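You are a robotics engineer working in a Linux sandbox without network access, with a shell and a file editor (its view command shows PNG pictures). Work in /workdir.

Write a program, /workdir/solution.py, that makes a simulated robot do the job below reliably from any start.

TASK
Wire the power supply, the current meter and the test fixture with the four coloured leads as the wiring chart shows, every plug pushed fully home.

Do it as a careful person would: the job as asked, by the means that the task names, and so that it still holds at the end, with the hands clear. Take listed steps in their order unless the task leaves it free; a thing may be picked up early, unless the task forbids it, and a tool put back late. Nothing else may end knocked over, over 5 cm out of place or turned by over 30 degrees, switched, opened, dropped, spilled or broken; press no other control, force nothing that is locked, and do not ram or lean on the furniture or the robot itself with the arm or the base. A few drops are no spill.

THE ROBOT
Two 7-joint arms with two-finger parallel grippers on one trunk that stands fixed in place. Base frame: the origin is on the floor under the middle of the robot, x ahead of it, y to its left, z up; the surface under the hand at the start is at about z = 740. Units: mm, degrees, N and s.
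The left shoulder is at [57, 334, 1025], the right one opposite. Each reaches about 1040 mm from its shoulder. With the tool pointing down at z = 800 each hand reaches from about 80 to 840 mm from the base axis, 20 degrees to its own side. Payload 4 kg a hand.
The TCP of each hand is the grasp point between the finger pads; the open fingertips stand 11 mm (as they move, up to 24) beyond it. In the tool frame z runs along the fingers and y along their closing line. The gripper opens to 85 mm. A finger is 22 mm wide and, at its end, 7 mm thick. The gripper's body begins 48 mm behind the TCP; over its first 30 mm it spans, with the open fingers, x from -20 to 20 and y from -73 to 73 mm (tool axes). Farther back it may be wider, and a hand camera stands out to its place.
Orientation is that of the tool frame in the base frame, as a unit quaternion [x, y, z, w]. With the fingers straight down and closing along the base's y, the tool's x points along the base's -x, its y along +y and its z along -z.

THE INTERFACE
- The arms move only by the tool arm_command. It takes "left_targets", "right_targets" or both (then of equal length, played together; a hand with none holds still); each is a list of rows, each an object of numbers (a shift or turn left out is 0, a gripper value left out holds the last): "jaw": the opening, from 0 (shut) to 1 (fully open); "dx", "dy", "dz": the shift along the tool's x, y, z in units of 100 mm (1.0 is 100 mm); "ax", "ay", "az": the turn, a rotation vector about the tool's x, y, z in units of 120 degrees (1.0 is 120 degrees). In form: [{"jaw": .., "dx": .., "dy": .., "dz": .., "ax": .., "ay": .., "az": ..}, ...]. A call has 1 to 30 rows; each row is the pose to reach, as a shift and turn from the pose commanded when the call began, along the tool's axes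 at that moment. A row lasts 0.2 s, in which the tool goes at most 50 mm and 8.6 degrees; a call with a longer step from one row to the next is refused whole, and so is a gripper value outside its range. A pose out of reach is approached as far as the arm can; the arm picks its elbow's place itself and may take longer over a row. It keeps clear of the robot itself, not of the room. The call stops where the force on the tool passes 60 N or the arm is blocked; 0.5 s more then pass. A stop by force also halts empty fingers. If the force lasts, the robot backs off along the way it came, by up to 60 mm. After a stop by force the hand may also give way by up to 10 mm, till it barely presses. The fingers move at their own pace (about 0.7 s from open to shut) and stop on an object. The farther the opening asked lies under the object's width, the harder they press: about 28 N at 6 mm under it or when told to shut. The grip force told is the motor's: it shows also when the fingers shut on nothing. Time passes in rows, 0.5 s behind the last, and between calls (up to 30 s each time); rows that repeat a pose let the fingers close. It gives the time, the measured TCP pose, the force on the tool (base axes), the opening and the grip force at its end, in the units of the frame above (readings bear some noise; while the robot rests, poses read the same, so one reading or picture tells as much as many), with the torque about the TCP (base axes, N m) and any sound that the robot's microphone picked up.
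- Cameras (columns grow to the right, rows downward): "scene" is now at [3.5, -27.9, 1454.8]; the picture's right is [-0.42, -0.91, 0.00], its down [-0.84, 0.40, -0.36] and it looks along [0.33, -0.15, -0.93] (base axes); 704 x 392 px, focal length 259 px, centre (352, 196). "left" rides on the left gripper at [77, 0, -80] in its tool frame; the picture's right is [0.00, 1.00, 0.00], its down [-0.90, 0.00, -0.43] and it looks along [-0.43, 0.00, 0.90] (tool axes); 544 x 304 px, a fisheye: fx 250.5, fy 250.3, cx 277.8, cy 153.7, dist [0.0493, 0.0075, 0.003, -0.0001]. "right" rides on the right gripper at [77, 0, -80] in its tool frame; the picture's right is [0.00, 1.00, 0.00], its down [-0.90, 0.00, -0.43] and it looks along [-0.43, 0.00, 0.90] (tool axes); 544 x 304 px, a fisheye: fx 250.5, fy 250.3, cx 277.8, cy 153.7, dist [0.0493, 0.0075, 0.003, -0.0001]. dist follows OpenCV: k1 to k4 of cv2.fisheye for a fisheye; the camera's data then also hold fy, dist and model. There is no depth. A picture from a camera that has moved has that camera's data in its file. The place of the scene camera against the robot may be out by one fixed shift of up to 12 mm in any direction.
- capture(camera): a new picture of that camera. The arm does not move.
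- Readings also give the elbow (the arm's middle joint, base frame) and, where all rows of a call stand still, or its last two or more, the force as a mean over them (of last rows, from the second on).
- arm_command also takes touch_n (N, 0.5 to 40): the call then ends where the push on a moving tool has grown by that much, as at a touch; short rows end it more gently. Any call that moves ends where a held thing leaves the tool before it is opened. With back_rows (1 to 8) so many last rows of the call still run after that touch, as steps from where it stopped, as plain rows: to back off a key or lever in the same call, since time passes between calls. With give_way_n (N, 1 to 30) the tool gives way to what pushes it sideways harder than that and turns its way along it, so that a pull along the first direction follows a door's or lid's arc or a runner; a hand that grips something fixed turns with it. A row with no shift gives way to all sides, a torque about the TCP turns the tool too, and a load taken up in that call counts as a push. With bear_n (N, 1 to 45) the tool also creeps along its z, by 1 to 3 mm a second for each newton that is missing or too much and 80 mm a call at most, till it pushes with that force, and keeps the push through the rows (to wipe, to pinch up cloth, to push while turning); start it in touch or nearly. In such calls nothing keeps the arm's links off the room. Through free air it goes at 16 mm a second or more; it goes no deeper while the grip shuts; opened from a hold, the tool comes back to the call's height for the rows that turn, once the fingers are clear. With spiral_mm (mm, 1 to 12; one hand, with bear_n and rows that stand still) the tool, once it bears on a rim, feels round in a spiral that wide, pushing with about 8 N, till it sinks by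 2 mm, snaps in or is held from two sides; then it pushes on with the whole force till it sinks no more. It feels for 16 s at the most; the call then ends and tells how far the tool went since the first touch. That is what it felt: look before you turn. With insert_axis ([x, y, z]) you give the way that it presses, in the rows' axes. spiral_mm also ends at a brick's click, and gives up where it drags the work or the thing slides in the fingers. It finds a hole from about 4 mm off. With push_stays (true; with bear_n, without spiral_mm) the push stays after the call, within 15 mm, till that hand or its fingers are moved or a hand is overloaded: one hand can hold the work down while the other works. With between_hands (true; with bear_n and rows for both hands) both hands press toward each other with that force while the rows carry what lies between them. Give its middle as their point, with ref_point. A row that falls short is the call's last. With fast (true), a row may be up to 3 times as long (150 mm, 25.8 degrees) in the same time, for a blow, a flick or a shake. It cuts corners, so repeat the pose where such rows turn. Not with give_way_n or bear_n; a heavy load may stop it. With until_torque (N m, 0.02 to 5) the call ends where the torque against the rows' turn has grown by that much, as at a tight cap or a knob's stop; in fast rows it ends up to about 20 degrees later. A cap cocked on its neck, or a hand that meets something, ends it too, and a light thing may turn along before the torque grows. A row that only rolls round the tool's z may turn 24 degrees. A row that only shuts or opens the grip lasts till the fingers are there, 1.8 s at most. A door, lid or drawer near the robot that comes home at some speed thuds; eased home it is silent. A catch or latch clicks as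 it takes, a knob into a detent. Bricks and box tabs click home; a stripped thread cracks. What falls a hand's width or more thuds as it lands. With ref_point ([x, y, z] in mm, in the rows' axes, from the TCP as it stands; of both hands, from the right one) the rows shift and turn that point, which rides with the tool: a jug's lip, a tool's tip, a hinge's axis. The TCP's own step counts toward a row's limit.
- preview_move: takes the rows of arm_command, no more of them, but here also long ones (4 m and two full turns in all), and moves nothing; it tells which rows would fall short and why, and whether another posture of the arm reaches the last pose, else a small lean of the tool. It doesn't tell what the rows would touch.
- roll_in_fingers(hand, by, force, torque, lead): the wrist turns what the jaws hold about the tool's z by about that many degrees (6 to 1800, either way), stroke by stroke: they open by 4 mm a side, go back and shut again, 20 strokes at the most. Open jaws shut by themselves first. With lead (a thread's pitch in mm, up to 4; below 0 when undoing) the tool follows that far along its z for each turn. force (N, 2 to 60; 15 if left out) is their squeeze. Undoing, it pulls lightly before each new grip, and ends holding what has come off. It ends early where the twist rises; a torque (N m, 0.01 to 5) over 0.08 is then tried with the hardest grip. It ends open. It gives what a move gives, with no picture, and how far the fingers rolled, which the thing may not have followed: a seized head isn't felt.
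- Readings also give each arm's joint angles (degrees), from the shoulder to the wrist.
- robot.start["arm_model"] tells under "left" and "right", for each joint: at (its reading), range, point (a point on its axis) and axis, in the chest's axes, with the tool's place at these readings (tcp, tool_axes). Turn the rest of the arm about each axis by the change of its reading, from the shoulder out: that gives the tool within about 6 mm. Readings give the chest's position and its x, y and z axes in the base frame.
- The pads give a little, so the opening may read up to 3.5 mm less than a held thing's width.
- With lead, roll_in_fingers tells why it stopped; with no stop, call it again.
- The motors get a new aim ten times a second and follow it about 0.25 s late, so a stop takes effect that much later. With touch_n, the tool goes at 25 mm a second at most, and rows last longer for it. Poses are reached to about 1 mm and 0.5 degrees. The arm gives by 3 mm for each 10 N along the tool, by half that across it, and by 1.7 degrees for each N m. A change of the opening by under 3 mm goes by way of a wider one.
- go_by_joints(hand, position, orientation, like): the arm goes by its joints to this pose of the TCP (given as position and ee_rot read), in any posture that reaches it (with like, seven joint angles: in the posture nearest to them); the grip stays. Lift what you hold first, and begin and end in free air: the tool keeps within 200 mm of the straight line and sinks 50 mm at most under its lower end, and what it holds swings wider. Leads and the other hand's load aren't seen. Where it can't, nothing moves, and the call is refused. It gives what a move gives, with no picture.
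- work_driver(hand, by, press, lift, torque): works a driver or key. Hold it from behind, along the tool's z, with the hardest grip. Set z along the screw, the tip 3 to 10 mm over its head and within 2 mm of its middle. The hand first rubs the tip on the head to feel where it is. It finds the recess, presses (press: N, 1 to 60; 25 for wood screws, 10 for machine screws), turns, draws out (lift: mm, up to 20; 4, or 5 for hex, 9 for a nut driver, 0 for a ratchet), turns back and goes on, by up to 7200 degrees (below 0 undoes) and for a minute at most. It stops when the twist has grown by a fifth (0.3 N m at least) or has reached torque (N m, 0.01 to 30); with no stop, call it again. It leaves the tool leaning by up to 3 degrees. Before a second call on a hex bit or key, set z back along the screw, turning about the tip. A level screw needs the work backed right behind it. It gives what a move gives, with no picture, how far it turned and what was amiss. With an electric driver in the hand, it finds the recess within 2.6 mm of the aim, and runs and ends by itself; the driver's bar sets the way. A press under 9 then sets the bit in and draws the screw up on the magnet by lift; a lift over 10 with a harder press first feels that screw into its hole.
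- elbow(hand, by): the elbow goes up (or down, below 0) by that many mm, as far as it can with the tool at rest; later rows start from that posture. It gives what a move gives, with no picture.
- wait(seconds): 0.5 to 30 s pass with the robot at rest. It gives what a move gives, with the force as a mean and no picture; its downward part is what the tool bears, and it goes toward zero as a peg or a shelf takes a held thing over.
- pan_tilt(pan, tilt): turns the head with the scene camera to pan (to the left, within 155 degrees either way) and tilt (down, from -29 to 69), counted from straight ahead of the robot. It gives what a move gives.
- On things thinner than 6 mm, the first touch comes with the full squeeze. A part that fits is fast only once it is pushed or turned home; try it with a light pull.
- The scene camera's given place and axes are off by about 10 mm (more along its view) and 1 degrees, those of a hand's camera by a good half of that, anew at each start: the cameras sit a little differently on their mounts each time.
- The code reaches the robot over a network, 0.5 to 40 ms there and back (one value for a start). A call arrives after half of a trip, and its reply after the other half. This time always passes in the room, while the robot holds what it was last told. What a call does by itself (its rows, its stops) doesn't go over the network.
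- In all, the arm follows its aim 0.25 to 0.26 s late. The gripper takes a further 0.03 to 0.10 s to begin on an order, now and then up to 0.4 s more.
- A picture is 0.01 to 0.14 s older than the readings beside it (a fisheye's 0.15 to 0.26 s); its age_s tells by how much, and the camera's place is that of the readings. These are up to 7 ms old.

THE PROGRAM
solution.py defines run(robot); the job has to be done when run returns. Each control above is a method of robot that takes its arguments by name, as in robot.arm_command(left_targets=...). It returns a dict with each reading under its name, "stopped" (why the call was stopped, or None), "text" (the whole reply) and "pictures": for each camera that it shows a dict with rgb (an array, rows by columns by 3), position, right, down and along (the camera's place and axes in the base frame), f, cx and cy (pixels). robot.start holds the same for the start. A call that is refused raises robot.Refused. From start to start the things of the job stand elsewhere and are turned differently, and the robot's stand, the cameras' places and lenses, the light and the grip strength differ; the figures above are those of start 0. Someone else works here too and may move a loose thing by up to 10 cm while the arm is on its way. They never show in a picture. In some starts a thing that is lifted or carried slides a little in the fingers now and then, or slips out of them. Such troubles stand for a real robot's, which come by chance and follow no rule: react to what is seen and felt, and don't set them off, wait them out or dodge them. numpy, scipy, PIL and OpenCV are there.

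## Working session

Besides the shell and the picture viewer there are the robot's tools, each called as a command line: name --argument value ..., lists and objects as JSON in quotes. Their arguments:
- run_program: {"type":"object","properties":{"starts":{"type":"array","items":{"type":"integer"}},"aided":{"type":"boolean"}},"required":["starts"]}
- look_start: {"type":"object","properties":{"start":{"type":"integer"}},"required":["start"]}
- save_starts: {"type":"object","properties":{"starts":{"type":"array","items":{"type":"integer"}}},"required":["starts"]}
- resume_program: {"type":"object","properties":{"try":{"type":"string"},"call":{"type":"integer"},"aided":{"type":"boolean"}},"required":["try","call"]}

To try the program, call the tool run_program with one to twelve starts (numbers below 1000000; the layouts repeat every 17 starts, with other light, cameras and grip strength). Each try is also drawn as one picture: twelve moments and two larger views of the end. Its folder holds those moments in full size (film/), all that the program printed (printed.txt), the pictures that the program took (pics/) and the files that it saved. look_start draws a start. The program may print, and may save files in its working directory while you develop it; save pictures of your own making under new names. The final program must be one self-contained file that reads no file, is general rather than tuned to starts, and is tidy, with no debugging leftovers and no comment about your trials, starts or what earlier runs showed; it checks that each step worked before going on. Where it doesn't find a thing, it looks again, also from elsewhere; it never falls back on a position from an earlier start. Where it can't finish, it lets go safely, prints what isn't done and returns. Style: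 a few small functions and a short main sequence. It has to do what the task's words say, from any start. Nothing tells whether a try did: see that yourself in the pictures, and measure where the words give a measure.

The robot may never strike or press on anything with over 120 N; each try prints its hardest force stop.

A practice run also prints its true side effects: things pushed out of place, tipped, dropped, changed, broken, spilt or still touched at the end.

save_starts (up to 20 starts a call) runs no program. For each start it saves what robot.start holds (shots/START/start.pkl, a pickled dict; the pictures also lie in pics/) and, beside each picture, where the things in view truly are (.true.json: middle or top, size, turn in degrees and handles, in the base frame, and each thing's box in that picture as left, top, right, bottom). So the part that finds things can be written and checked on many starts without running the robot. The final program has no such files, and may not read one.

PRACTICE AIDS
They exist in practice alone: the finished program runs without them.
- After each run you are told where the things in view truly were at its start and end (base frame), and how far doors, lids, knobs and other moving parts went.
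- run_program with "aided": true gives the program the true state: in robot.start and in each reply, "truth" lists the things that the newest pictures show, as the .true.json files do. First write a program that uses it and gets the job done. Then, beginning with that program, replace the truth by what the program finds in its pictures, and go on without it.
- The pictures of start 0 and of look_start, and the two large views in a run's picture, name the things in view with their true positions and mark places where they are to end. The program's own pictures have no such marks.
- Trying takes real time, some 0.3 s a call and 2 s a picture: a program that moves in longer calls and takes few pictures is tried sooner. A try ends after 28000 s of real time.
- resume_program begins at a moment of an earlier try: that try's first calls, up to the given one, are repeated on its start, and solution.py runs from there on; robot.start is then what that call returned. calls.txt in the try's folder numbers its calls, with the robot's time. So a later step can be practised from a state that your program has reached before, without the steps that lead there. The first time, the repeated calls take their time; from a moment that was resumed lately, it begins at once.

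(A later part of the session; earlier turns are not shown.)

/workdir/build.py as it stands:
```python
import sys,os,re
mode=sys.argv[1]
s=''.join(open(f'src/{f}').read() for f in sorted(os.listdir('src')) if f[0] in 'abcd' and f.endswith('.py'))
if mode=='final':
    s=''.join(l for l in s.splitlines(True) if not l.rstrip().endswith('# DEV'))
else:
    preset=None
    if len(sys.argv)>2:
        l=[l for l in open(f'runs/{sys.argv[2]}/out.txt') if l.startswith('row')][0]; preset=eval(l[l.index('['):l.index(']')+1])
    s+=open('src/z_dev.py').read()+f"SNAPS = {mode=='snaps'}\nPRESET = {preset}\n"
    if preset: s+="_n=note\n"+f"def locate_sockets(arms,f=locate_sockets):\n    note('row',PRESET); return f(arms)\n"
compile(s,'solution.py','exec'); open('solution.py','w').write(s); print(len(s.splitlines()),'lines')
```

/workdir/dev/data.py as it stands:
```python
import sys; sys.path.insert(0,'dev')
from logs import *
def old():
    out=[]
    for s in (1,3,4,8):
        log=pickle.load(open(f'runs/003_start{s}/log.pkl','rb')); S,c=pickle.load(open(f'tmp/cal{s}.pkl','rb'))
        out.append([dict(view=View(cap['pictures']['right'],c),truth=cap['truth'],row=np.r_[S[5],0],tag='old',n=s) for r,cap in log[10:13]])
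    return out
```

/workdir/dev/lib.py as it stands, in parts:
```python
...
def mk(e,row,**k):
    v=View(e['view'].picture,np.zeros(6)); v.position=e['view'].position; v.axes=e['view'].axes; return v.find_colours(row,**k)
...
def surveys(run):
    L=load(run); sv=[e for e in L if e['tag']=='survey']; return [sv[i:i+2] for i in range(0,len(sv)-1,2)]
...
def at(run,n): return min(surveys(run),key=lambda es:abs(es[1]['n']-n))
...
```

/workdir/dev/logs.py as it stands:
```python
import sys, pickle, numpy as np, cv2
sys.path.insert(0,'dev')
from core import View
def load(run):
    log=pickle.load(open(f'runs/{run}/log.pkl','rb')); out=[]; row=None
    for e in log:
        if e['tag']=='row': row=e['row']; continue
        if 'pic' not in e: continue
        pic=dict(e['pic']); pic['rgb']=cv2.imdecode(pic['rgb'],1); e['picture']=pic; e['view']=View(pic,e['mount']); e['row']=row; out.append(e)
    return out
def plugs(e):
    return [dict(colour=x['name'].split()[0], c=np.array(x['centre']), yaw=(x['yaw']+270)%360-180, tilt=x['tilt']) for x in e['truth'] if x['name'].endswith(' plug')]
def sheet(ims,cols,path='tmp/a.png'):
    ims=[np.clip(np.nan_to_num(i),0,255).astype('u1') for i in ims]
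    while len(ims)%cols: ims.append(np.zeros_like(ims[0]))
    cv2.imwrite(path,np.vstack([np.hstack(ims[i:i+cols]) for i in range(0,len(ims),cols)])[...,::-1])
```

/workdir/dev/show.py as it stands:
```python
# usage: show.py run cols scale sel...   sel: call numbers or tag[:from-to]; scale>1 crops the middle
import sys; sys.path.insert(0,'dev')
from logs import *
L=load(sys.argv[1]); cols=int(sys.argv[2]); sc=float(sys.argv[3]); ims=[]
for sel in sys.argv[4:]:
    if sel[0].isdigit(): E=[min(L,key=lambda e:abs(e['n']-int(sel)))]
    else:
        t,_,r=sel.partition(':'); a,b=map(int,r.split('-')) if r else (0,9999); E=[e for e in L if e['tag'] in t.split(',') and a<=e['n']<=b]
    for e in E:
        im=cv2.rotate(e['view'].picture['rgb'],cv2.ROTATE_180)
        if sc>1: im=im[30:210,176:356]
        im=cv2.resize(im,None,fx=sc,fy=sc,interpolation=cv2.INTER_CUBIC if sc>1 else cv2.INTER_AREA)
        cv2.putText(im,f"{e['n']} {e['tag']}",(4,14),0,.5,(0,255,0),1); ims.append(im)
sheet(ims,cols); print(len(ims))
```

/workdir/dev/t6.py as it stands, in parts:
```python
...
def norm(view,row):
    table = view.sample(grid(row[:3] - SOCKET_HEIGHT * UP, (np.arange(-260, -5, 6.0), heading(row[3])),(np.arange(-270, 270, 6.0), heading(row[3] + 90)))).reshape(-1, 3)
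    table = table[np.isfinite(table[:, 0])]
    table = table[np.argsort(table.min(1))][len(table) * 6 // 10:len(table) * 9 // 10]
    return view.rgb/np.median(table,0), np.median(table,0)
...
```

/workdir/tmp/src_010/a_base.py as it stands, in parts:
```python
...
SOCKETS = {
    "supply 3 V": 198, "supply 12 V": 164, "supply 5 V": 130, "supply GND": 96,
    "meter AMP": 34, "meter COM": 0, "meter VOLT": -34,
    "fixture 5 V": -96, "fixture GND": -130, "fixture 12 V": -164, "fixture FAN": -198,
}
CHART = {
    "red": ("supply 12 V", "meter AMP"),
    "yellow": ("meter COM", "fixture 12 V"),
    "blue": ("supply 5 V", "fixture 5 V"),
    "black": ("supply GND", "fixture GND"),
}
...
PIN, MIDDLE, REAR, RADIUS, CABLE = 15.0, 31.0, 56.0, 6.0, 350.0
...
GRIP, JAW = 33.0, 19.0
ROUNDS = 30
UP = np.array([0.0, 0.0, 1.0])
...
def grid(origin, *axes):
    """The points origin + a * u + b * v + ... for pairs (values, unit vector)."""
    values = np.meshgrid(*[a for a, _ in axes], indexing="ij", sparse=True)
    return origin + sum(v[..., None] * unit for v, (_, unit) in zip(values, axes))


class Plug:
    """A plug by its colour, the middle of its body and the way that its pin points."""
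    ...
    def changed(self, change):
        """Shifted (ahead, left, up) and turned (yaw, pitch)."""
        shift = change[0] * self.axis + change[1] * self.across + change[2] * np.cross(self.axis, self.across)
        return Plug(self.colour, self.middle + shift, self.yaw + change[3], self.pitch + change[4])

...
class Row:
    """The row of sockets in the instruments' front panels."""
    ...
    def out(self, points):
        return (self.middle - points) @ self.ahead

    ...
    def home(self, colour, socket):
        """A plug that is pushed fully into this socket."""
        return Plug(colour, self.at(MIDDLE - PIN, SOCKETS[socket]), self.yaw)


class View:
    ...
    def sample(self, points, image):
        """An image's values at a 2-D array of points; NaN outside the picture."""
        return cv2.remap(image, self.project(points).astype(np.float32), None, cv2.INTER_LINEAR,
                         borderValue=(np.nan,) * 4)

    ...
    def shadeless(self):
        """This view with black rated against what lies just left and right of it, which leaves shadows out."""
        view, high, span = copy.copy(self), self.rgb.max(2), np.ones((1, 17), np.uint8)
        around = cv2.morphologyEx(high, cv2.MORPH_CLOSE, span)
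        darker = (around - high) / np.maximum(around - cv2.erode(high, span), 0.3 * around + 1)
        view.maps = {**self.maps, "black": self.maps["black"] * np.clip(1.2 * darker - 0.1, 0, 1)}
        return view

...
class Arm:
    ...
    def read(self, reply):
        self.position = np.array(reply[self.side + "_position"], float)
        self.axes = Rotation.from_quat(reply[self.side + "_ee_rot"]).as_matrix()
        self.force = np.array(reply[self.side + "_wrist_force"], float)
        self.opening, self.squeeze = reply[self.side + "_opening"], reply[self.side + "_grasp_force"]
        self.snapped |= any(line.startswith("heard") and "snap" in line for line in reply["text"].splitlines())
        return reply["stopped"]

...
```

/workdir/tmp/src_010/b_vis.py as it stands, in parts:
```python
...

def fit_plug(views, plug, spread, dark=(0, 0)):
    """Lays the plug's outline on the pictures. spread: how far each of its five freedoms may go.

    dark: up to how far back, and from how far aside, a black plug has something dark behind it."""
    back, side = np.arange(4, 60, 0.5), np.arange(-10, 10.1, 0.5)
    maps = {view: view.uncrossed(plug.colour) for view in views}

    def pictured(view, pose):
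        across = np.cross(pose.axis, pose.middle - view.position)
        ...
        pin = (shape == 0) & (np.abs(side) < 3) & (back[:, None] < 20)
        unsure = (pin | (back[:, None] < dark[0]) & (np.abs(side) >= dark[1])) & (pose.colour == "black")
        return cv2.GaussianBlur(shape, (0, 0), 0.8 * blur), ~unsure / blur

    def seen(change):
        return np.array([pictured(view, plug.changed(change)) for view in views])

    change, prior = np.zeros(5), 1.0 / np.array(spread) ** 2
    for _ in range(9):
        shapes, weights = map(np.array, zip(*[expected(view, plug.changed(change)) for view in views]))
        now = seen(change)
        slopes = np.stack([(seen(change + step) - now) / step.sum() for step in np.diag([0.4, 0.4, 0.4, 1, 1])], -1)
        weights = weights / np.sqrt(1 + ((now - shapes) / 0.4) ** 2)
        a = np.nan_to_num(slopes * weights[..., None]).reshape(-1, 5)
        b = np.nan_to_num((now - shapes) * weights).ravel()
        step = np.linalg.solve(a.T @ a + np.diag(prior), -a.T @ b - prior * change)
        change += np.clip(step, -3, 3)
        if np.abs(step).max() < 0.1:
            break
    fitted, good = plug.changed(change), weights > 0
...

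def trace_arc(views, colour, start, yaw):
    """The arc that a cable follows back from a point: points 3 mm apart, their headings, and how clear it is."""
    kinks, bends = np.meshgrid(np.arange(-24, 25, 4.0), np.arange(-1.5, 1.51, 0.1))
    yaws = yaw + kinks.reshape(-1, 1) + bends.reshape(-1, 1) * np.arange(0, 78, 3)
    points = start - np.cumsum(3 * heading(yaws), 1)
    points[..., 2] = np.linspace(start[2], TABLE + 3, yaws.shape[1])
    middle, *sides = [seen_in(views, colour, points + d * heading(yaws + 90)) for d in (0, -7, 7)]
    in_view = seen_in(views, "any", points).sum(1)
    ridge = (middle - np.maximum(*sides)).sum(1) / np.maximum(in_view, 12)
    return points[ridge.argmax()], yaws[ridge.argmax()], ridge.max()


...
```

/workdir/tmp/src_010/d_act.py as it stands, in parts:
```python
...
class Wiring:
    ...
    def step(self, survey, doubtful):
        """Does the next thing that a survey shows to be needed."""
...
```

View /workdir/tmp/a.png

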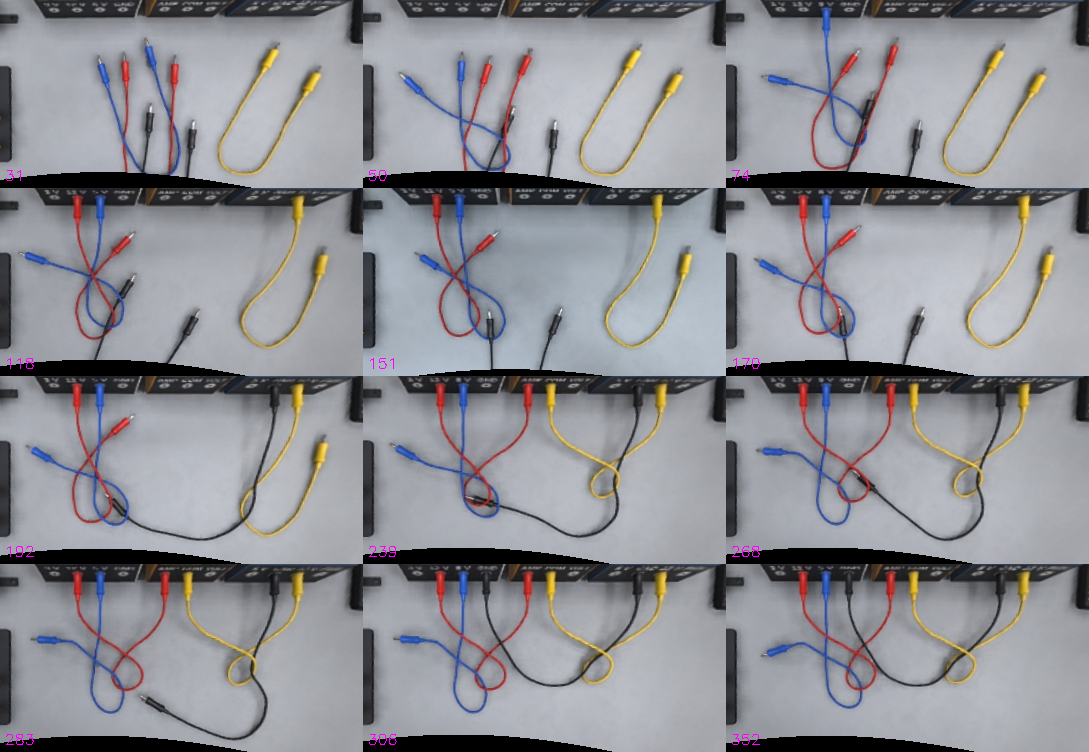

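```bash
cd /workdir && python3 dev/show.py 010_start52 3 0.7 hover:239-380 held:239-380 failed:239-380; awk '/call 239/,/call 268/' runs/010_start52/all.txt | grep -v -e cand -e seat | cut -c1-250
```

```text
11
SURVEY 6 [] call 239 t=461
  loose [('blue', 0.98, [-98, 222, 9], 60, 0, {}), ('black', 0.9, [-176, 98, 7], 73, -1, {'red': 2.43, 'blue': 0.63})]
  plan 12.8 blu>-96:0.0 bla>96:1.1
TAKE blue [-98. 222. -26.] 60 fixture 5 V
  margins [36.  0.]
  hover 0.99 [1.7 1.7 0. ] 1
  down [0.5 0.5 1.4] [ 0.5 -0.2 -1.3] False
  shut 12.3 [ 0.1 -0.5  0.8]
  held 0.88 2.2 -4 12.3 
  entered 2.8 [-3.7  1.6  1.8]
    # 255 arm_command ['the left tool went since the first touch: [8.2, 0.6, 1.3]', 'stopped in row 2 (left hand): it sank and bears again, or is held from two sides; the commanded pose is now the measured one']
  pushed 18 11.1  12.3
    # 256 arm_command ['the left tool went since the first touch: [0.6, -0.2, -1.4]']
  pushed 26 11.4  12.3
  laid [-99. 223.   6.]
  FAILED
  gaps {164: -0.4, 34: -0.2, 0: 0.0, -164: -0.2, 130: -0.4, -130: -0.2}
SURVEY 6 [] call 268 t=550
```

View /workdir/tmp/a.png

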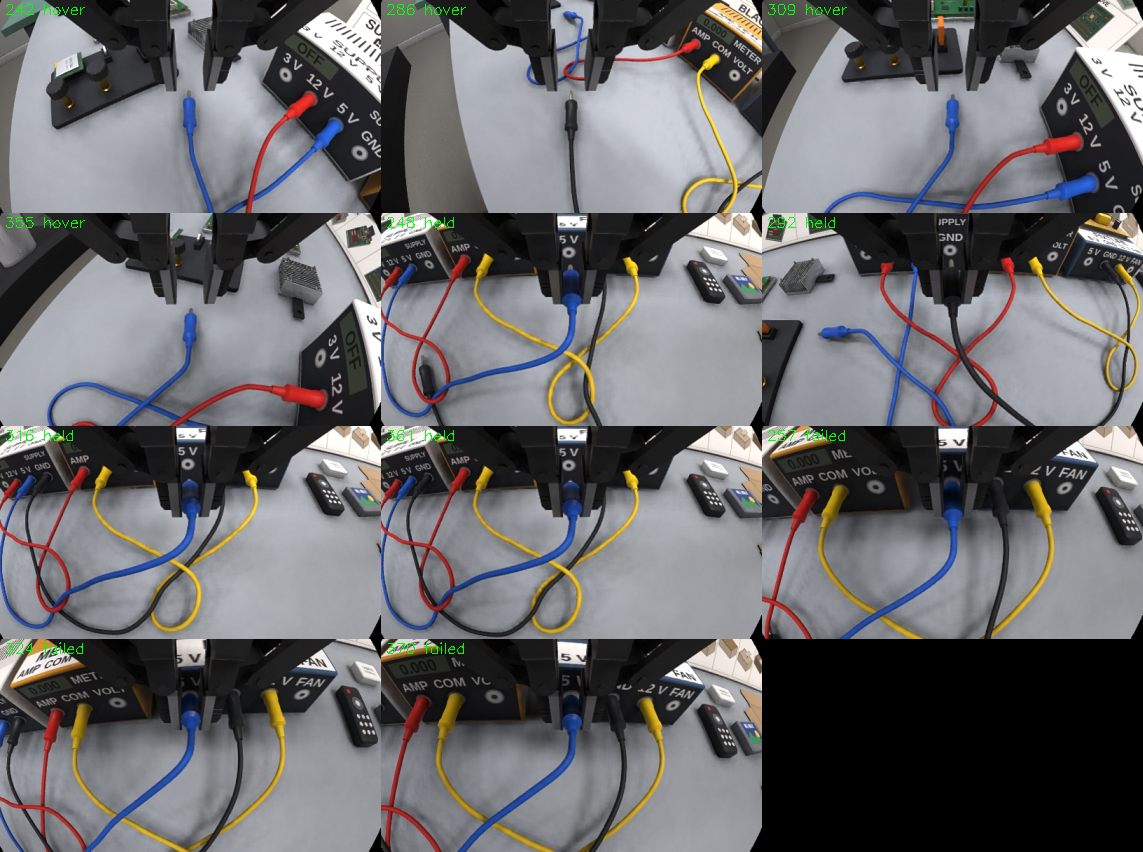

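```bash
cd /workdir && grep -n "^row" runs/010_start52/out.txt; sed -i 's/^ROUNDS = 30/ROUNDS = 30/' src/a_base.py; python3 build.py snaps 010_start52 && sed -i 's/^ROUNDS = 30/ROUNDS = 1/' solution.py; sed -n '236,241p;303,308p' runs/010_start52/calls.txt | cut -c1-150
```

```text
3:row [604.79, 62.55, 775.31, 0.23, -7.16, -2.35, -5.95, 0.63, 0.02, -0.28, 2.59, 5.76, 4.42, -0.76, 0.07, 0.53] 95 0.1
1005 lines
236 458.7 s arm_command
237 458.7 s capture
238 460.9 s arm_command
239 460.9 s capture
240 468.7 s go_by_joints
241 470.5 s arm_command
303 620.4 s arm_command
304 620.5 s capture
305 622.6 s arm_command
306 622.7 s capture
307 629.8 s go_by_joints
308 631.5 s arm_command
```

resume_program --try "010_start52" --call 302 --aided true

```text
start 52: the program ran to its end; ended at 734 s after 35 calls; force stops 0; side effects: none; picture: runs/011_start52/film.png
truly, at the start (base frame, mm): blue lead middle [419.0, 115.0, 744.0]; blue plug middle [522.0, 190.0, 746.0], turned -74.0 degrees; blue plug middle [550.0, 114.0, 746.0], turned -75.0 degrees; red lead middle [400.0, 116.0, 743.0]; red plug middle [526.0, 153.0, 746.0], turned -86.0 degrees; red plug middle [521.0, 73.0, 746.0], turned -94.0 degrees; black lead middle [308.0, 99.0, 740.0]; black plug middle [443.0, 114.0, 746.0], turned -96.0 degrees; black plug middle [415.0, 45.0, 746.0], turned -96.0 degrees; yellow lead middle [416.0, -59.0, 742.0]; yellow plug middle [542.0, -86.0, 746.0], turned -120.0 degrees; yellow plug middle [504.0, -153.0, 746.0], turned -120.0 degrees; remote middle [600.0, -237.0, 748.0], turned -4.0 degrees; cartridge middle [590.0, -330.0, 748.0], turned -86.0 degrees; brown mailer left inner wall middle [464.0, -332.0, 741.0], turned to 0.0 degrees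 (shut 90.0, open 0.0); brown mailer left wall top middle [464.0, -364.0, 741.0], turned to 0.0 degrees (shut 90.0, open 0.0)
truly, at the end (base frame, mm): blue lead middle [473.0, 185.0, 755.0]; blue plug middle [597.0, 193.0, 776.0], turned -90.0 degrees; blue plug middle [522.0, 266.0, 748.0], turned -7.0 degrees; red lead middle [494.0, 155.0, 760.0]; red plug middle [597.0, 97.0, 776.0], turned -90.0 degrees; red plug middle [597.0, 227.0, 776.0], turned -90.0 degrees; black lead middle [493.0, 38.0, 774.0]; black plug middle [591.0, 159.0, 775.0], turned -90.0 degrees; black plug middle [597.0, -67.0, 776.0], turned -90.0 degrees; yellow lead middle [501.0, -19.0, 760.0]; yellow plug middle [597.0, -101.0, 776.0], turned -90.0 degrees; yellow plug middle [597.0, 63.0, 776.0], turned -90.0 degrees; processor middle [406.0, 414.0, 761.0], turned -90.0 degrees; clock cell middle [458.0, 416.0, 758.0], turned -90.0 degrees; thumb nut middle [398.0, 360.0, 764.0], turned -90.0 degrees; thumb nut middle [444.0, 360.0, 764.0], turned -90.0 degrees
truly, parts that move: brown mailer left inner wall turns from 90 (shut) to 0 (open) degrees: 0 at the start, 0 to 0 on the way, 0 at the end; brown mailer left wall top turns from 90 (shut) to 0 (open) degrees: 0 at the start, 0 to 0 on the way, 0 at the end; brown mailer front wall turns from 90 (shut) to 0 (open) degrees: 0 at the start, 0 to 0 on the way, 0 at the end; brown mailer left front ear turns from 90 (shut) to 0 (open) degrees: -0 at the start, -0 to -0 on the way, -0 at the end; brown mailer left outer wall turns from 90 (shut) to 0 (open) degrees: -0 at the start, -0 to -0 on the way, -0 at the end
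Not done: no plug is known to be home in supply 12 V, meter AMP, meter COM, fixture 12 V, supply 5 V, supply GND, fixture GND, fixture 5 V.
```

```bash
cd /workdir && grep -v -e cand -e seat runs/011_start52/all.txt | cut -c1-250; cat > dev/t21.py <<'E'
exec(open('dev/lib.py').read())
for e in load(sys.argv[1]):
    if e.get('truth'):
        print(e['n'],e['tag'],[(np.round(x['centre'],1).tolist(),x['yaw'],x['tilt']) for x in e['truth'] if x['name']==sys.argv[2]+' plug'], e['p'].round(1))
E
python3 dev/t21.py 011_start52 blue
```

```text
row [604.79, 62.55, 775.31, 0.23, -7.16, -2.35, -5.95, 0.63, 0.02, -0.28, 2.59, 5.76, 4.42, -0.76, 0.07, 0.53]
  gaps {164: -0.5, 34: -0.5, 0: -0.2, -164: -0.3, 130: -0.5, 96: 2.2, -130: -0.4}
SURVEY 7 ['supply 12 V', 'meter AMP', 'meter COM', 'fixture 12 V', 'supply 5 V', 'supply GND', 'fixture GND'] call 4 t=642
  loose [('blue', 0.98, [-83, 203, 8], 59, 0, {})]
  plan 1.5 blu>-96:0.0
TAKE blue [-83. 203. -27.] 59 fixture 5 V
  margins [40.  1.]
  hover 0.99 [1.8 1.1 0. ] 1
  down [0.6 1.  0.1] [ 0.3  0.4 -0.2] False
  shut 12.6 [-0.5  0.2  0.5]
  held 0.88 1.5 -4 12.6 ('true', array([-0.3, -0. ,  0.8]), 4, 81)
    # 20 arm_command ["stopped in row 10 (left hand): the force on the tool changed by as much as was asked; the commanded pose now lies on the row's lin"]
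  entered 1.7 [-1.5  1.   0.4]
    # 21 arm_command ['the left tool went since the first touch: [8.8, 0.6, 2.0]', 'stopped in row 2 (left hand): it sank and bears again, or is held from two sides; the commanded pose is now the measured one']
  pushed 18 10.4  12.6
    # 22 arm_command ['the left tool went since the first touch: [1.9, 0.9, 0.8]']
  pushed 26 10.3  12.6
  laid [-82. 203.   6.]
  FAILED
  gaps {164: -0.7, 34: -0.6, 0: -0.3, -164: -0.5, 130: -0.7, 96: 2.9, -130: -0.3}
SURVEY 7 ['supply 12 V', 'meter AMP', 'meter COM', 'fixture 12 V', 'supply 5 V', 'supply GND', 'fixture GND'] call 34 t=727
END call 35 t=734
2 survey [([597.0, 193.0, 776.0], -90.0, 90), ([527.0, 274.0, 747.0], -27.0, 81)] [ 518.4  187.2 1015.6]
4 survey [([597.0, 193.0, 776.0], -90.0, 90), ([527.0, 274.0, 747.0], -27.0, 81)] [ 520.4  -64.4 1014.3]
7 hover [([597.0, 193.0, 776.0], -90.0, 90), ([527.0, 274.0, 747.0], -27.0, 81)] [519.2 260.6 821.3]
13 held [([597.0, 193.0, 776.0], -90.0, 90), ([527.0, -34.0, 802.0], -86.0, 81)] [514.8 -34.  821.2]
19 front [([597.0, 193.0, 776.0], -90.0, 90), ([573.0, -33.0, 778.0], -86.0, 81)] [560.6 -33.2 796.4]
23 failed [([597.0, 193.0, 776.0], -90.0, 90), ([591.0, -33.0, 780.0], -85.0, 79)] [581.2 -32.5 799.5]
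32 survey [([597.0, 193.0, 776.0], -90.0, 90), ([522.0, 266.0, 748.0], -7.0, 73)] [ 519.6  187.5 1013.8]
34 survey [([597.0, 193.0, 776.0], -90.0, 90), ([522.0, 266.0, 748.0], -7.0, 73)] [ 520.3  -64.1 1016.3]
```

```bash
cd /workdir && cat dev/t20.py; python3 dev/brief.py 009_start35 | cut -c1-200; grep plan runs/010_start52/out.txt | head -3; python3 dev/t21.py 011_start52 black; grep gaps runs/010_start52/all.txt | sed -n '12,16p'
```

```text
exec(open('dev/lib.py').read())
ims=[]
for a in sys.argv[1:]:
    run,n=a.split(':'); s=mksurvey(at(run,int(n))); t=time.time(); M=plan_order(s,[]); print(a,N[-1][1:],'%.1fs'%(time.time()-t))
    cov=lambda p:s.covers[p].sum()>.15 or s.buried(p.at(GRIP))>.8
    T=[p for p,_,r in M[1:] if r>.7 and not cov(p)]; row=s.row
    px=lambda p:(int(round((380-(p-row.middle)@row.left)/1.4)),int(round((30+row.out(p))/1.4)))
    if T:
        t=time.time(); q=free_place(s,T[0]); im=draw(s); cv2.arrowedLine(im,px(T[0].middle),px(q.middle),(0,255,0),1); print(' free %.1fs'%(time.time()-t))
    elif cov(M[0][0]): im=draw(s,(M[0][0],plan_drag(s,M[0][0],[]))); print(N[-1])
    else: im=draw(s)
    for c in CHART:
        if len(s.seated_ends(c))==2: cv2.polylines(im,[np.int32([px(np.r_[p,0]) for p in wired_path(row,c)])],False,(255,255,255),1)
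    ims.append(im[:,40:-40])
sheet(ims,3)
== 009_start35
c31 t=54 n0 cl yellow [ -69 -145 -30] -30 fixture 12 V h0.98 w11.8 H0.93/0.5/1 e4.6 o0.2,0.6 p14.2S
c55 t=94 n1 cl black [-172 52 -29] -5 fixture GND h0.94 w11.9 H0.95/1.4/-4 e-0.4 o0.0,1.6 p14.5S
c76 t=127 n2 cl red [-89 90 -30] 3 supply 12 V h0.98 w12.0 H0.89/0.8/1 e3.9 o-0.2,0.1 p15.4S
c99 t=161 n3 clblu0.8, blue [-63 47 -29] 3 supply 5 V h0.98 w12.6 H0.78/0.6/0 e4.0 o0.9,0.5 p14.6S
c121 t=195 n4 clblu1.6, red [-85 10 -28] -35 meter AMP h0.99 w12.4 H0.91/-1.3/0 e-0.4 o-0.2,-0.1 p14.6S
c144 t=230 n5 clblu1.6, black [-161 -37 -31] 58 supply GND h0.98 w11.8 H0.95/1.2/-2 e4.2 o0.5,0.5 p15.0S
c167 t=266 n6 clblu1.7, yellow [ -81 -243 -31] -23 meter COM h0.99 w12.5 H0.93/0.6/1 e-0.2 o0.3,0.7 p14.7S
c191 t=300 n7 clblu1.6, blue [-57 149 -29] -26 fixture 5 V drag 16 0.19 [-53.  46.   0.] 0.19 w2.0 FAILED
c208 t=326 n7 cl blue [-80 208 -29] -12 fixture 5 V h0.98 w12.2 H0.89/0.8/1 e3.9 o0.4,0.5 p14.6S
c232 t=362 n8 END call 233 t=366
  plan 25.9 yel>-164:0.0 bla>-130:0.0 red>34:0.0 blu>-96:0.1 red>164:0.0 blu>130:2.0 bla>96:0.0 yel>0:0.0
  plan 8.0 blu>130:0.0 red>164:0.0 yel>-164:0.0 bla>-130:0.0 red>34:0.2 bla>96:0.0 yel>0:0.0 blu>-96:0.0
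  plan 15.7 red>164:0.0 yel>-164:0.0 bla>-130:1.0 red>34:0.0 bla>96:0.0 yel>0:0.0 blu>-96:0.1
2 survey [([591.0, 159.0, 775.0], -90.0, 92), ([597.0, -67.0, 776.0], -90.0, 90)] [ 518.4  187.2 1015.6]
4 survey [([591.0, 159.0, 775.0], -90.0, 92), ([597.0, -67.0, 776.0], -90.0, 90)] [ 520.4  -64.4 1014.3]
7 hover [([591.0, 159.0, 775.0], -90.0, 92), ([597.0, -67.0, 776.0], -90.0, 90)] [519.2 260.6 821.3]
13 held [([591.0, 159.0, 775.0], -90.0, 92), ([597.0, -67.0, 776.0], -90.0, 90)] [514.8 -34.  821.2]
19 front [([591.0, 159.0, 775.0], -90.0, 92), ([597.0, -67.0, 776.0], -90.0, 90)] [560.6 -33.2 796.4]
23 failed [([591.0, 159.0, 775.0], -90.0, 92), ([597.0, -67.0, 776.0], -90.0, 90)] [581.2 -32.5 799.5]
32 survey [([591.0, 159.0, 775.0], -90.0, 92), ([597.0, -67.0, 776.0], -90.0, 90)] [ 519.6  187.5 1013.8]
34 survey [([591.0, 159.0, 775.0], -90.0, 92), ([597.0, -67.0, 776.0], -90.0, 90)] [ 520.3  -64.1 1016.3]
  gaps {164: -0.4, 34: -0.2, 0: 0.0, -164: -0.2, 130: -0.4, -130: -0.2}
  gaps {164: -0.2, 34: 0.1, 0: 0.4, -164: 0.2, 130: -0.1, -130: -0.2}
  gaps {164: -0.4, 34: -0.1, 0: -0.1, -164: 0.2, 130: -0.3, 96: -0.6, -130: -0.2}
  gaps {164: -0.5, 34: -0.6, 0: -0.2, -164: -0.4, 130: -0.4, 96: -0.3, -130: -0.6}
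  gaps {164: -0.8, 34: -0.7, 0: -0.5, -164: -0.8, 130: -0.7, 96: -0.8, -130: -0.7}
```

```bash
cd /workdir && cat > dev/t22.py <<'E'
exec(open('dev/lib.py').read())
ims=[]
for a in sys.argv[1:]:
    run,n,sock=a.split(':'); es=at(run,int(n)); row=Row(es[0]['row'][:3],es[0]['row'][3]); views=[mk(e,row) for e in es]
    socket=[s for s in SOCKETS if SOCKETS[s]==int(sock)][0]; colour=[c for c in CHART if socket in CHART[c]][0]; home=row.home(colour,socket)
    sv=[v.shadeless() for v in views]
    for sp in (6,30): 
        p=fit_plug(sv,home,(sp,.3,.2,.3,.1),(39,0)); print(a,sp,round(row.out(p.at(PIN)),1),round(p.score,2),end=' | ')
    print([round(fit_plug(sv,home.changed([-d,0,0,0,0]),(.01,.3,.2,.3,.1),(39,0)).score,2) for d in range(-2,10)])
    for v,s in zip(views,sv):
        across=np.cross(home.axis,home.middle-v.position); P=grid(home.at(0),(-np.arange(4,76,.25),home.axis),(np.arange(-14,14,.25),across/np.linalg.norm(across)))
        ims.append(np.clip(np.nan_to_num(v.sample(P,v.rgb)),0,255).astype('u1')); m=np.nan_to_num(v.sample(P,s.maps[colour]))*255; ims.append(np.dstack([m]*3).astype('u1'))
sheet(ims,8)
E
python3 dev/t22.py 011_start52:4:96 011_start52:34:96 010_start52:306:96 010_start52:306:-130
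```

```text
011_start52:4:96 6 2.2 0.88 | 011_start52:4:96 30 2.4 0.88 | [0.82, 0.83, 0.84, 0.86, 0.87, 0.89, 0.91, 0.92, 0.93, 0.92, 0.91, 0.89]
011_start52:34:96 6 2.9 0.91 | 011_start52:34:96 30 3.1 0.91 | [0.83, 0.85, 0.86, 0.88, 0.89, 0.91, 0.93, 0.94, 0.95, 0.95, 0.93, 0.91]
010_start52:306:96 6 -0.6 0.97 | 010_start52:306:96 30 -0.6 0.97 | [0.95, 0.96, 0.97, 0.96, 0.95, 0.93, 0.9, 0.88, 0.86, 0.83, 0.81, 0.78]
010_start52:306:-130 6 -0.2 0.91 | 010_start52:306:-130 30 -0.2 0.91 | [0.9, 0.91, 0.91, 0.91, 0.9, 0.88, 0.85, 0.83, 0.79, 0.77, 0.74, 0.71]
```

View /workdir/tmp/a.png

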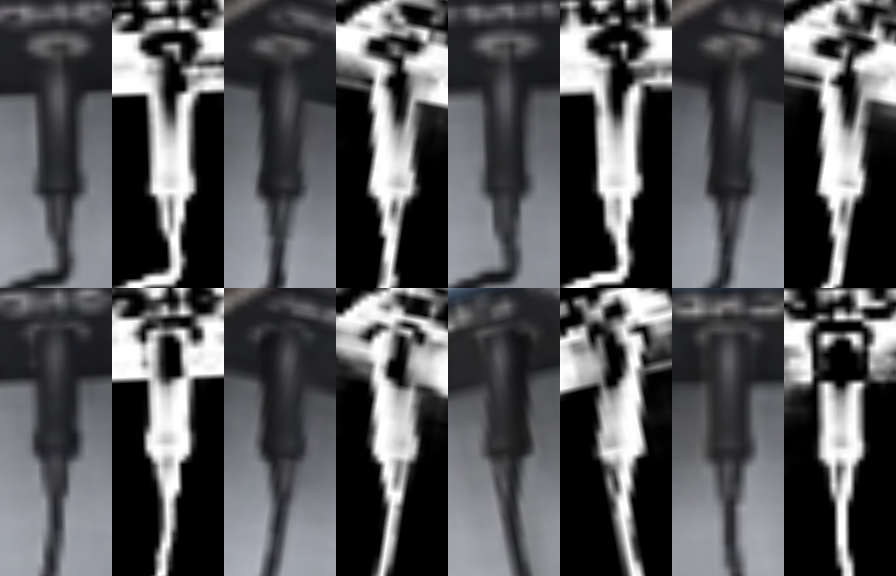

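```bash
cd /workdir && cat dev/data.py dev/logs.py; for r in runs/*; do [ -f $r/log.pkl ] && python3 - $r <<'E'
import sys,pickle
L=pickle.load(open(sys.argv[1]+'/log.pkl','rb'))
n=sum(1 for e in L if e.get('truth'))
if n: print(sys.argv[1],n,sum(1 for e in L if e.get('truth') and e['tag']=='held'),end='; ')
E
done
```

```text
import sys; sys.path.insert(0,'dev')
from logs import *
def old():
    out=[]
    for s in (1,3,4,8):
        log=pickle.load(open(f'runs/003_start{s}/log.pkl','rb')); S,c=pickle.load(open(f'tmp/cal{s}.pkl','rb'))
        out.append([dict(view=View(cap['pictures']['right'],c),truth=cap['truth'],row=np.r_[S[5],0],tag='old',n=s) for r,cap in log[10:13]])
    return out
import sys, pickle, numpy as np, cv2
sys.path.insert(0,'dev')
from core import View
def load(run):
    log=pickle.load(open(f'runs/{run}/log.pkl','rb')); out=[]; row=None
    for e in log:
        if e['tag']=='row': row=e['row']; continue
        if 'pic' not in e: continue
        pic=dict(e['pic']); pic['rgb']=cv2.imdecode(pic['rgb'],1); e['picture']=pic; e['view']=View(pic,e['mount']); e['row']=row; out.append(e)
    return out
def plugs(e):
    return [dict(colour=x['name'].split()[0], c=np.array(x['centre']), yaw=(x['yaw']+270)%360-180, tilt=x['tilt']) for x in e['truth'] if x['name'].endswith(' plug')]
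def sheet(ims,cols,path='tmp/a.png'):
    ims=[np.clip(np.nan_to_num(i),0,255).astype('u1') for i in ims]
    while len(ims)%cols: ims.append(np.zeros_like(ims[0]))
    cv2.imwrite(path,np.vstack([np.hstack(ims[i:i+cols]) for i in range(0,len(ims),cols)])[...,::-1])
runs/005_start15 83 0; runs/006_start1 112 14; runs/006_start8 69 16; runs/007_start1 59 8; runs/007_start2 53 8; runs/007_start5 55 8; runs/007_start9 112 5; runs/011_start52 8 1; Traceback (most recent call last):
  File "<stdin>", line 3, in <module>
  File "<stdin>", line 3, in <genexpr>
AttributeError: 'tuple' object has no attribute 'get'
Traceback (most recent call last):
  File "<stdin>", line 3, in <module>
  File "<stdin>", line 3, in <genexpr>
AttributeError: 'tuple' object has no attribute 'get'
Traceback (most recent call last):
  File "<stdin>", line 3, in <module>
  File "<stdin>", line 3, in <genexpr>
AttributeError: 'tuple' object has no attribute 'get'
Traceback (most recent call last):
  File "<stdin>", line 3, in <module>
  File "<stdin>", line 3, in <genexpr>
AttributeError: 'tuple' object has no attribute 'get'
Traceback (most recent call last):
  File "<stdin>", line 3, in <module>
  File "<stdin>", line 3, in <genexpr>
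AttributeError: 'tuple' object has no attribute 'get'
```

```bash
cd /workdir && cat > dev/t23.py <<'E'
exec(open('dev/lib.py').read())
src=open('src/b_vis.py').read(); f0=src[src.index('def fit_plug'):src.index('def trace_arc')]
old_s="slopes = np.stack([(seen(change + step) - now) / step.sum() for step in np.diag([0.4, 0.4, 0.4, 1, 1])], -1)"
def variant(steps,it=9,clip=3):
    s=f0 if steps is None else f0.replace(old_s,f"slopes = np.stack([(seen(change + step) - seen(change - step)) / step.sum() / 2 for step in np.diag({steps})], -1)").replace('range(9)',f'range({it})').replace('-3, 3)',f'-{clip}, {clip})')
    d=dict(globals()); exec(s,d); return d['fit_plug']
runs='006_start1 006_start8 007_start1 007_start2 007_start5 007_start9 011_start52'.split()
H=[];S=[]
for r in runs:
    L=load(r)
    for e in L:
        if e['tag']=='held' and e.get('truth'):
            row=Row(e['row'][:3],e['row'][3]); m=Plug(e['colour'],e['plug']['middle'],e['plug']['yaw'],e['plug']['pitch'])
            T=[q for q in plugs(e) if q['colour']==m.colour]
            if T:
                q=min(T,key=lambda q:np.linalg.norm(q['c']-m.at(23)))
                if np.linalg.norm(q['c']-m.at(23))<15: H.append((mk(e,row),m,(q['c']-m.at(23))@m.axis,q['tilt']-90,(q['c']-m.at(23))[2]))
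    for es in surveys(r):
        if es[0].get('truth'):
            row=Row(es[0]['row'][:3],es[0]['row'][3]); V=[mk(e,row) for e in es]
            for q in plugs(es[0]):
                if q['c'][2]<770 and (abs(q['tilt']-90)>2 or len(S)<25):
                    p=Plug(q['colour'],q['c'],q['yaw'],q['tilt']-90); p=Plug(p.colour,p.at(MIDDLE+8),p.yaw,p.pitch); S.append((V,p))
print(len(H),len(S))
es=at('011_start52',4); row=Row(es[0]['row'][:3],es[0]['row'][3]); sv=[mk(e,row).shadeless() for e in es]
for steps in eval(sys.argv[1]):
    f=variant(*steps); t=time.time()
    print(steps,'black gap %.1f'%row.out(f(sv,row.home('black','supply GND'),(6,.3,.2,.3,.1),(39,0)).at(PIN)))
    R=[]
    for v,m,sl,pi,dz in H:
        s=max((f([v],m.changed([d,0,0,0,0]),(5,2,.01,2,10),(49,4.5)) for d in (0,-9,9)),key=lambda p:p.score)
        R.append(((s.middle-m.middle)@m.axis,sl,s.pitch,pi,s.score,m.colour=='black'))
    R=np.array(R)
    for b in (0,1):
        Q=R[(R[:,5]==b)&(R[:,4]>.7)]; print('  held black' if b else '  held colour',len(Q),'slid err %.1f+-%.1f'%((Q[:,0]-Q[:,1]).mean(),(Q[:,0]-Q[:,1]).std()),'pitch err %.1f+-%.1f'%((Q[:,2]-Q[:,3]).mean(),(Q[:,2]-Q[:,3]).std()),[(round(a),round(b)) for a,b in Q[:,2:4] if abs(b)>3])
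    R=[]
    for V,p in S:
        g=Plug(p.colour,p.middle*[1,1,0]+[0,0,max(746,746+10*round((p.middle[2]-746)/10))]+1.5*p.axis+1*p.across,p.yaw+5); s=f(V,g,(10,10,3,20,5))
        R.append(np.r_[(s.middle-p.middle)@p.axis,(s.middle-p.middle)[2],s.pitch,p.pitch,s.score])
    R=np.array(R); R=R[R[:,4]>.8]; fl=abs(R[:,3])<3
    print('  survey flat',R[fl,:3].mean(0),R[fl,:3].std(0),'tilted',[(round(a),round(b)) for a,b in R[~fl,2:4]][::2],'%.0fs'%(time.time()-t))
E
python3 dev/t23.py "[(None,),([1.5,.5,.7,2,4],),([2,.5,1,2,6],9,5)]"
```

```text
60 27
(None,) black gap 2.2
  held colour 44 slid err -1.1+-0.7 pitch err 4.8+-1.8 [(10, 4), (-1, -9)]
  held black 16 slid err -1.1+-0.7 pitch err 4.1+-5.5 []
  survey flat [-1.  -1.2  1. ] [0.9 0.9 1.1] tilted [(0, -9)] 20s
([1.5, 0.5, 0.7, 2, 4],) black gap 3.9
  held colour 44 slid err -1.1+-0.5 pitch err 5.2+-1.3 [(11, 4), (-1, -9)]
  held black 16 slid err -0.9+-0.7 pitch err 4.5+-6.8 []
  survey flat [-1.1 -1.3  0.7] [0.9 1.1 0.7] tilted [(0, -9)] 29s
([2, 0.5, 1, 2, 6], 9, 5) black gap 4.2
  held colour 44 slid err -2.7+-3.4 pitch err -1.1+-15.7 [(12, 4), (0, -9)]
  held black 16 slid err -1.1+-1.3 pitch err 3.8+-8.6 []
  survey flat [-1.1 -1.3  0.7] [0.9 1.1 0.7] tilted [(0, -9)] 27s
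```

```bash
cd /workdir && cat > dev/t24.py <<'E'
exec(open('dev/t23.py').read().split("runs='006")[0])
f=variant([1.5,.5,.7,2,4])
D=[]
for r in '009_start34 009_start36 009_start38 009_start40 010_start42 010_start47 010_start54 008_start26'.split():
    es=surveys(r)[-1]; row=Row(es[0]['row'][:3],es[0]['row'][3]); D.append((row,[mk(e,row).shadeless() for e in es]))
def est(V,home,mode):
    g=lambda o,sp:f(V,home.changed([-o,0,0,0,0]),(sp,.3,.2,.3,.1),(39,0))
    if mode=='gn': return g(0,6)
    if mode=='multi': return max((g(o,6) for o in (0,3,6,9)),key=lambda p:p.score)
    if mode=='scan': return max((g(o,.01) for o in np.arange(-1.5,9,.5)),key=lambda p:p.score)
for mode in ('gn','multi','scan'):
  t=time.time()
  for colour in ('black','blue'):
    out=[]
    for d in (0,1.2,2.2,5):
        v=[]
        for row,V in D:
            for s in CHART[colour]:
                home=row.home(colour,s).changed([d,0,0,0,0]); v.append((home.middle-est(V,home,mode).middle)@home.axis)
        out.append('%.1f:%.2f+-%.2f'%(d,np.mean(v),np.std(v)))
    print(mode,colour,out)
  print('%.2f s each'%((time.time()-t)/128))
E
python3 dev/t24.py
```

```text
gn black ['0.0:-0.46+-0.44', '1.2:0.60+-0.44', '2.2:1.52+-0.46', '5.0:4.12+-0.46']
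gn blue ['0.0:-0.36+-0.43', '1.2:0.75+-0.45', '2.2:1.73+-0.45', '5.0:4.45+-0.44']
0.12 s each
multi black ['0.0:-0.27+-0.49', '1.2:0.89+-0.45', '2.2:1.88+-0.48', '5.0:4.64+-0.47']
multi blue ['0.0:-0.23+-0.39', '1.2:0.93+-0.39', '2.2:1.92+-0.38', '5.0:4.69+-0.39']
0.61 s each
scan black ['0.0:-0.28+-0.47', '1.2:0.84+-0.46', '2.2:1.84+-0.46', '5.0:4.72+-0.47']
scan blue ['0.0:-0.25+-0.35', '1.2:0.97+-0.45', '2.2:1.97+-0.45', '5.0:4.75+-0.35']
0.89 s each
```

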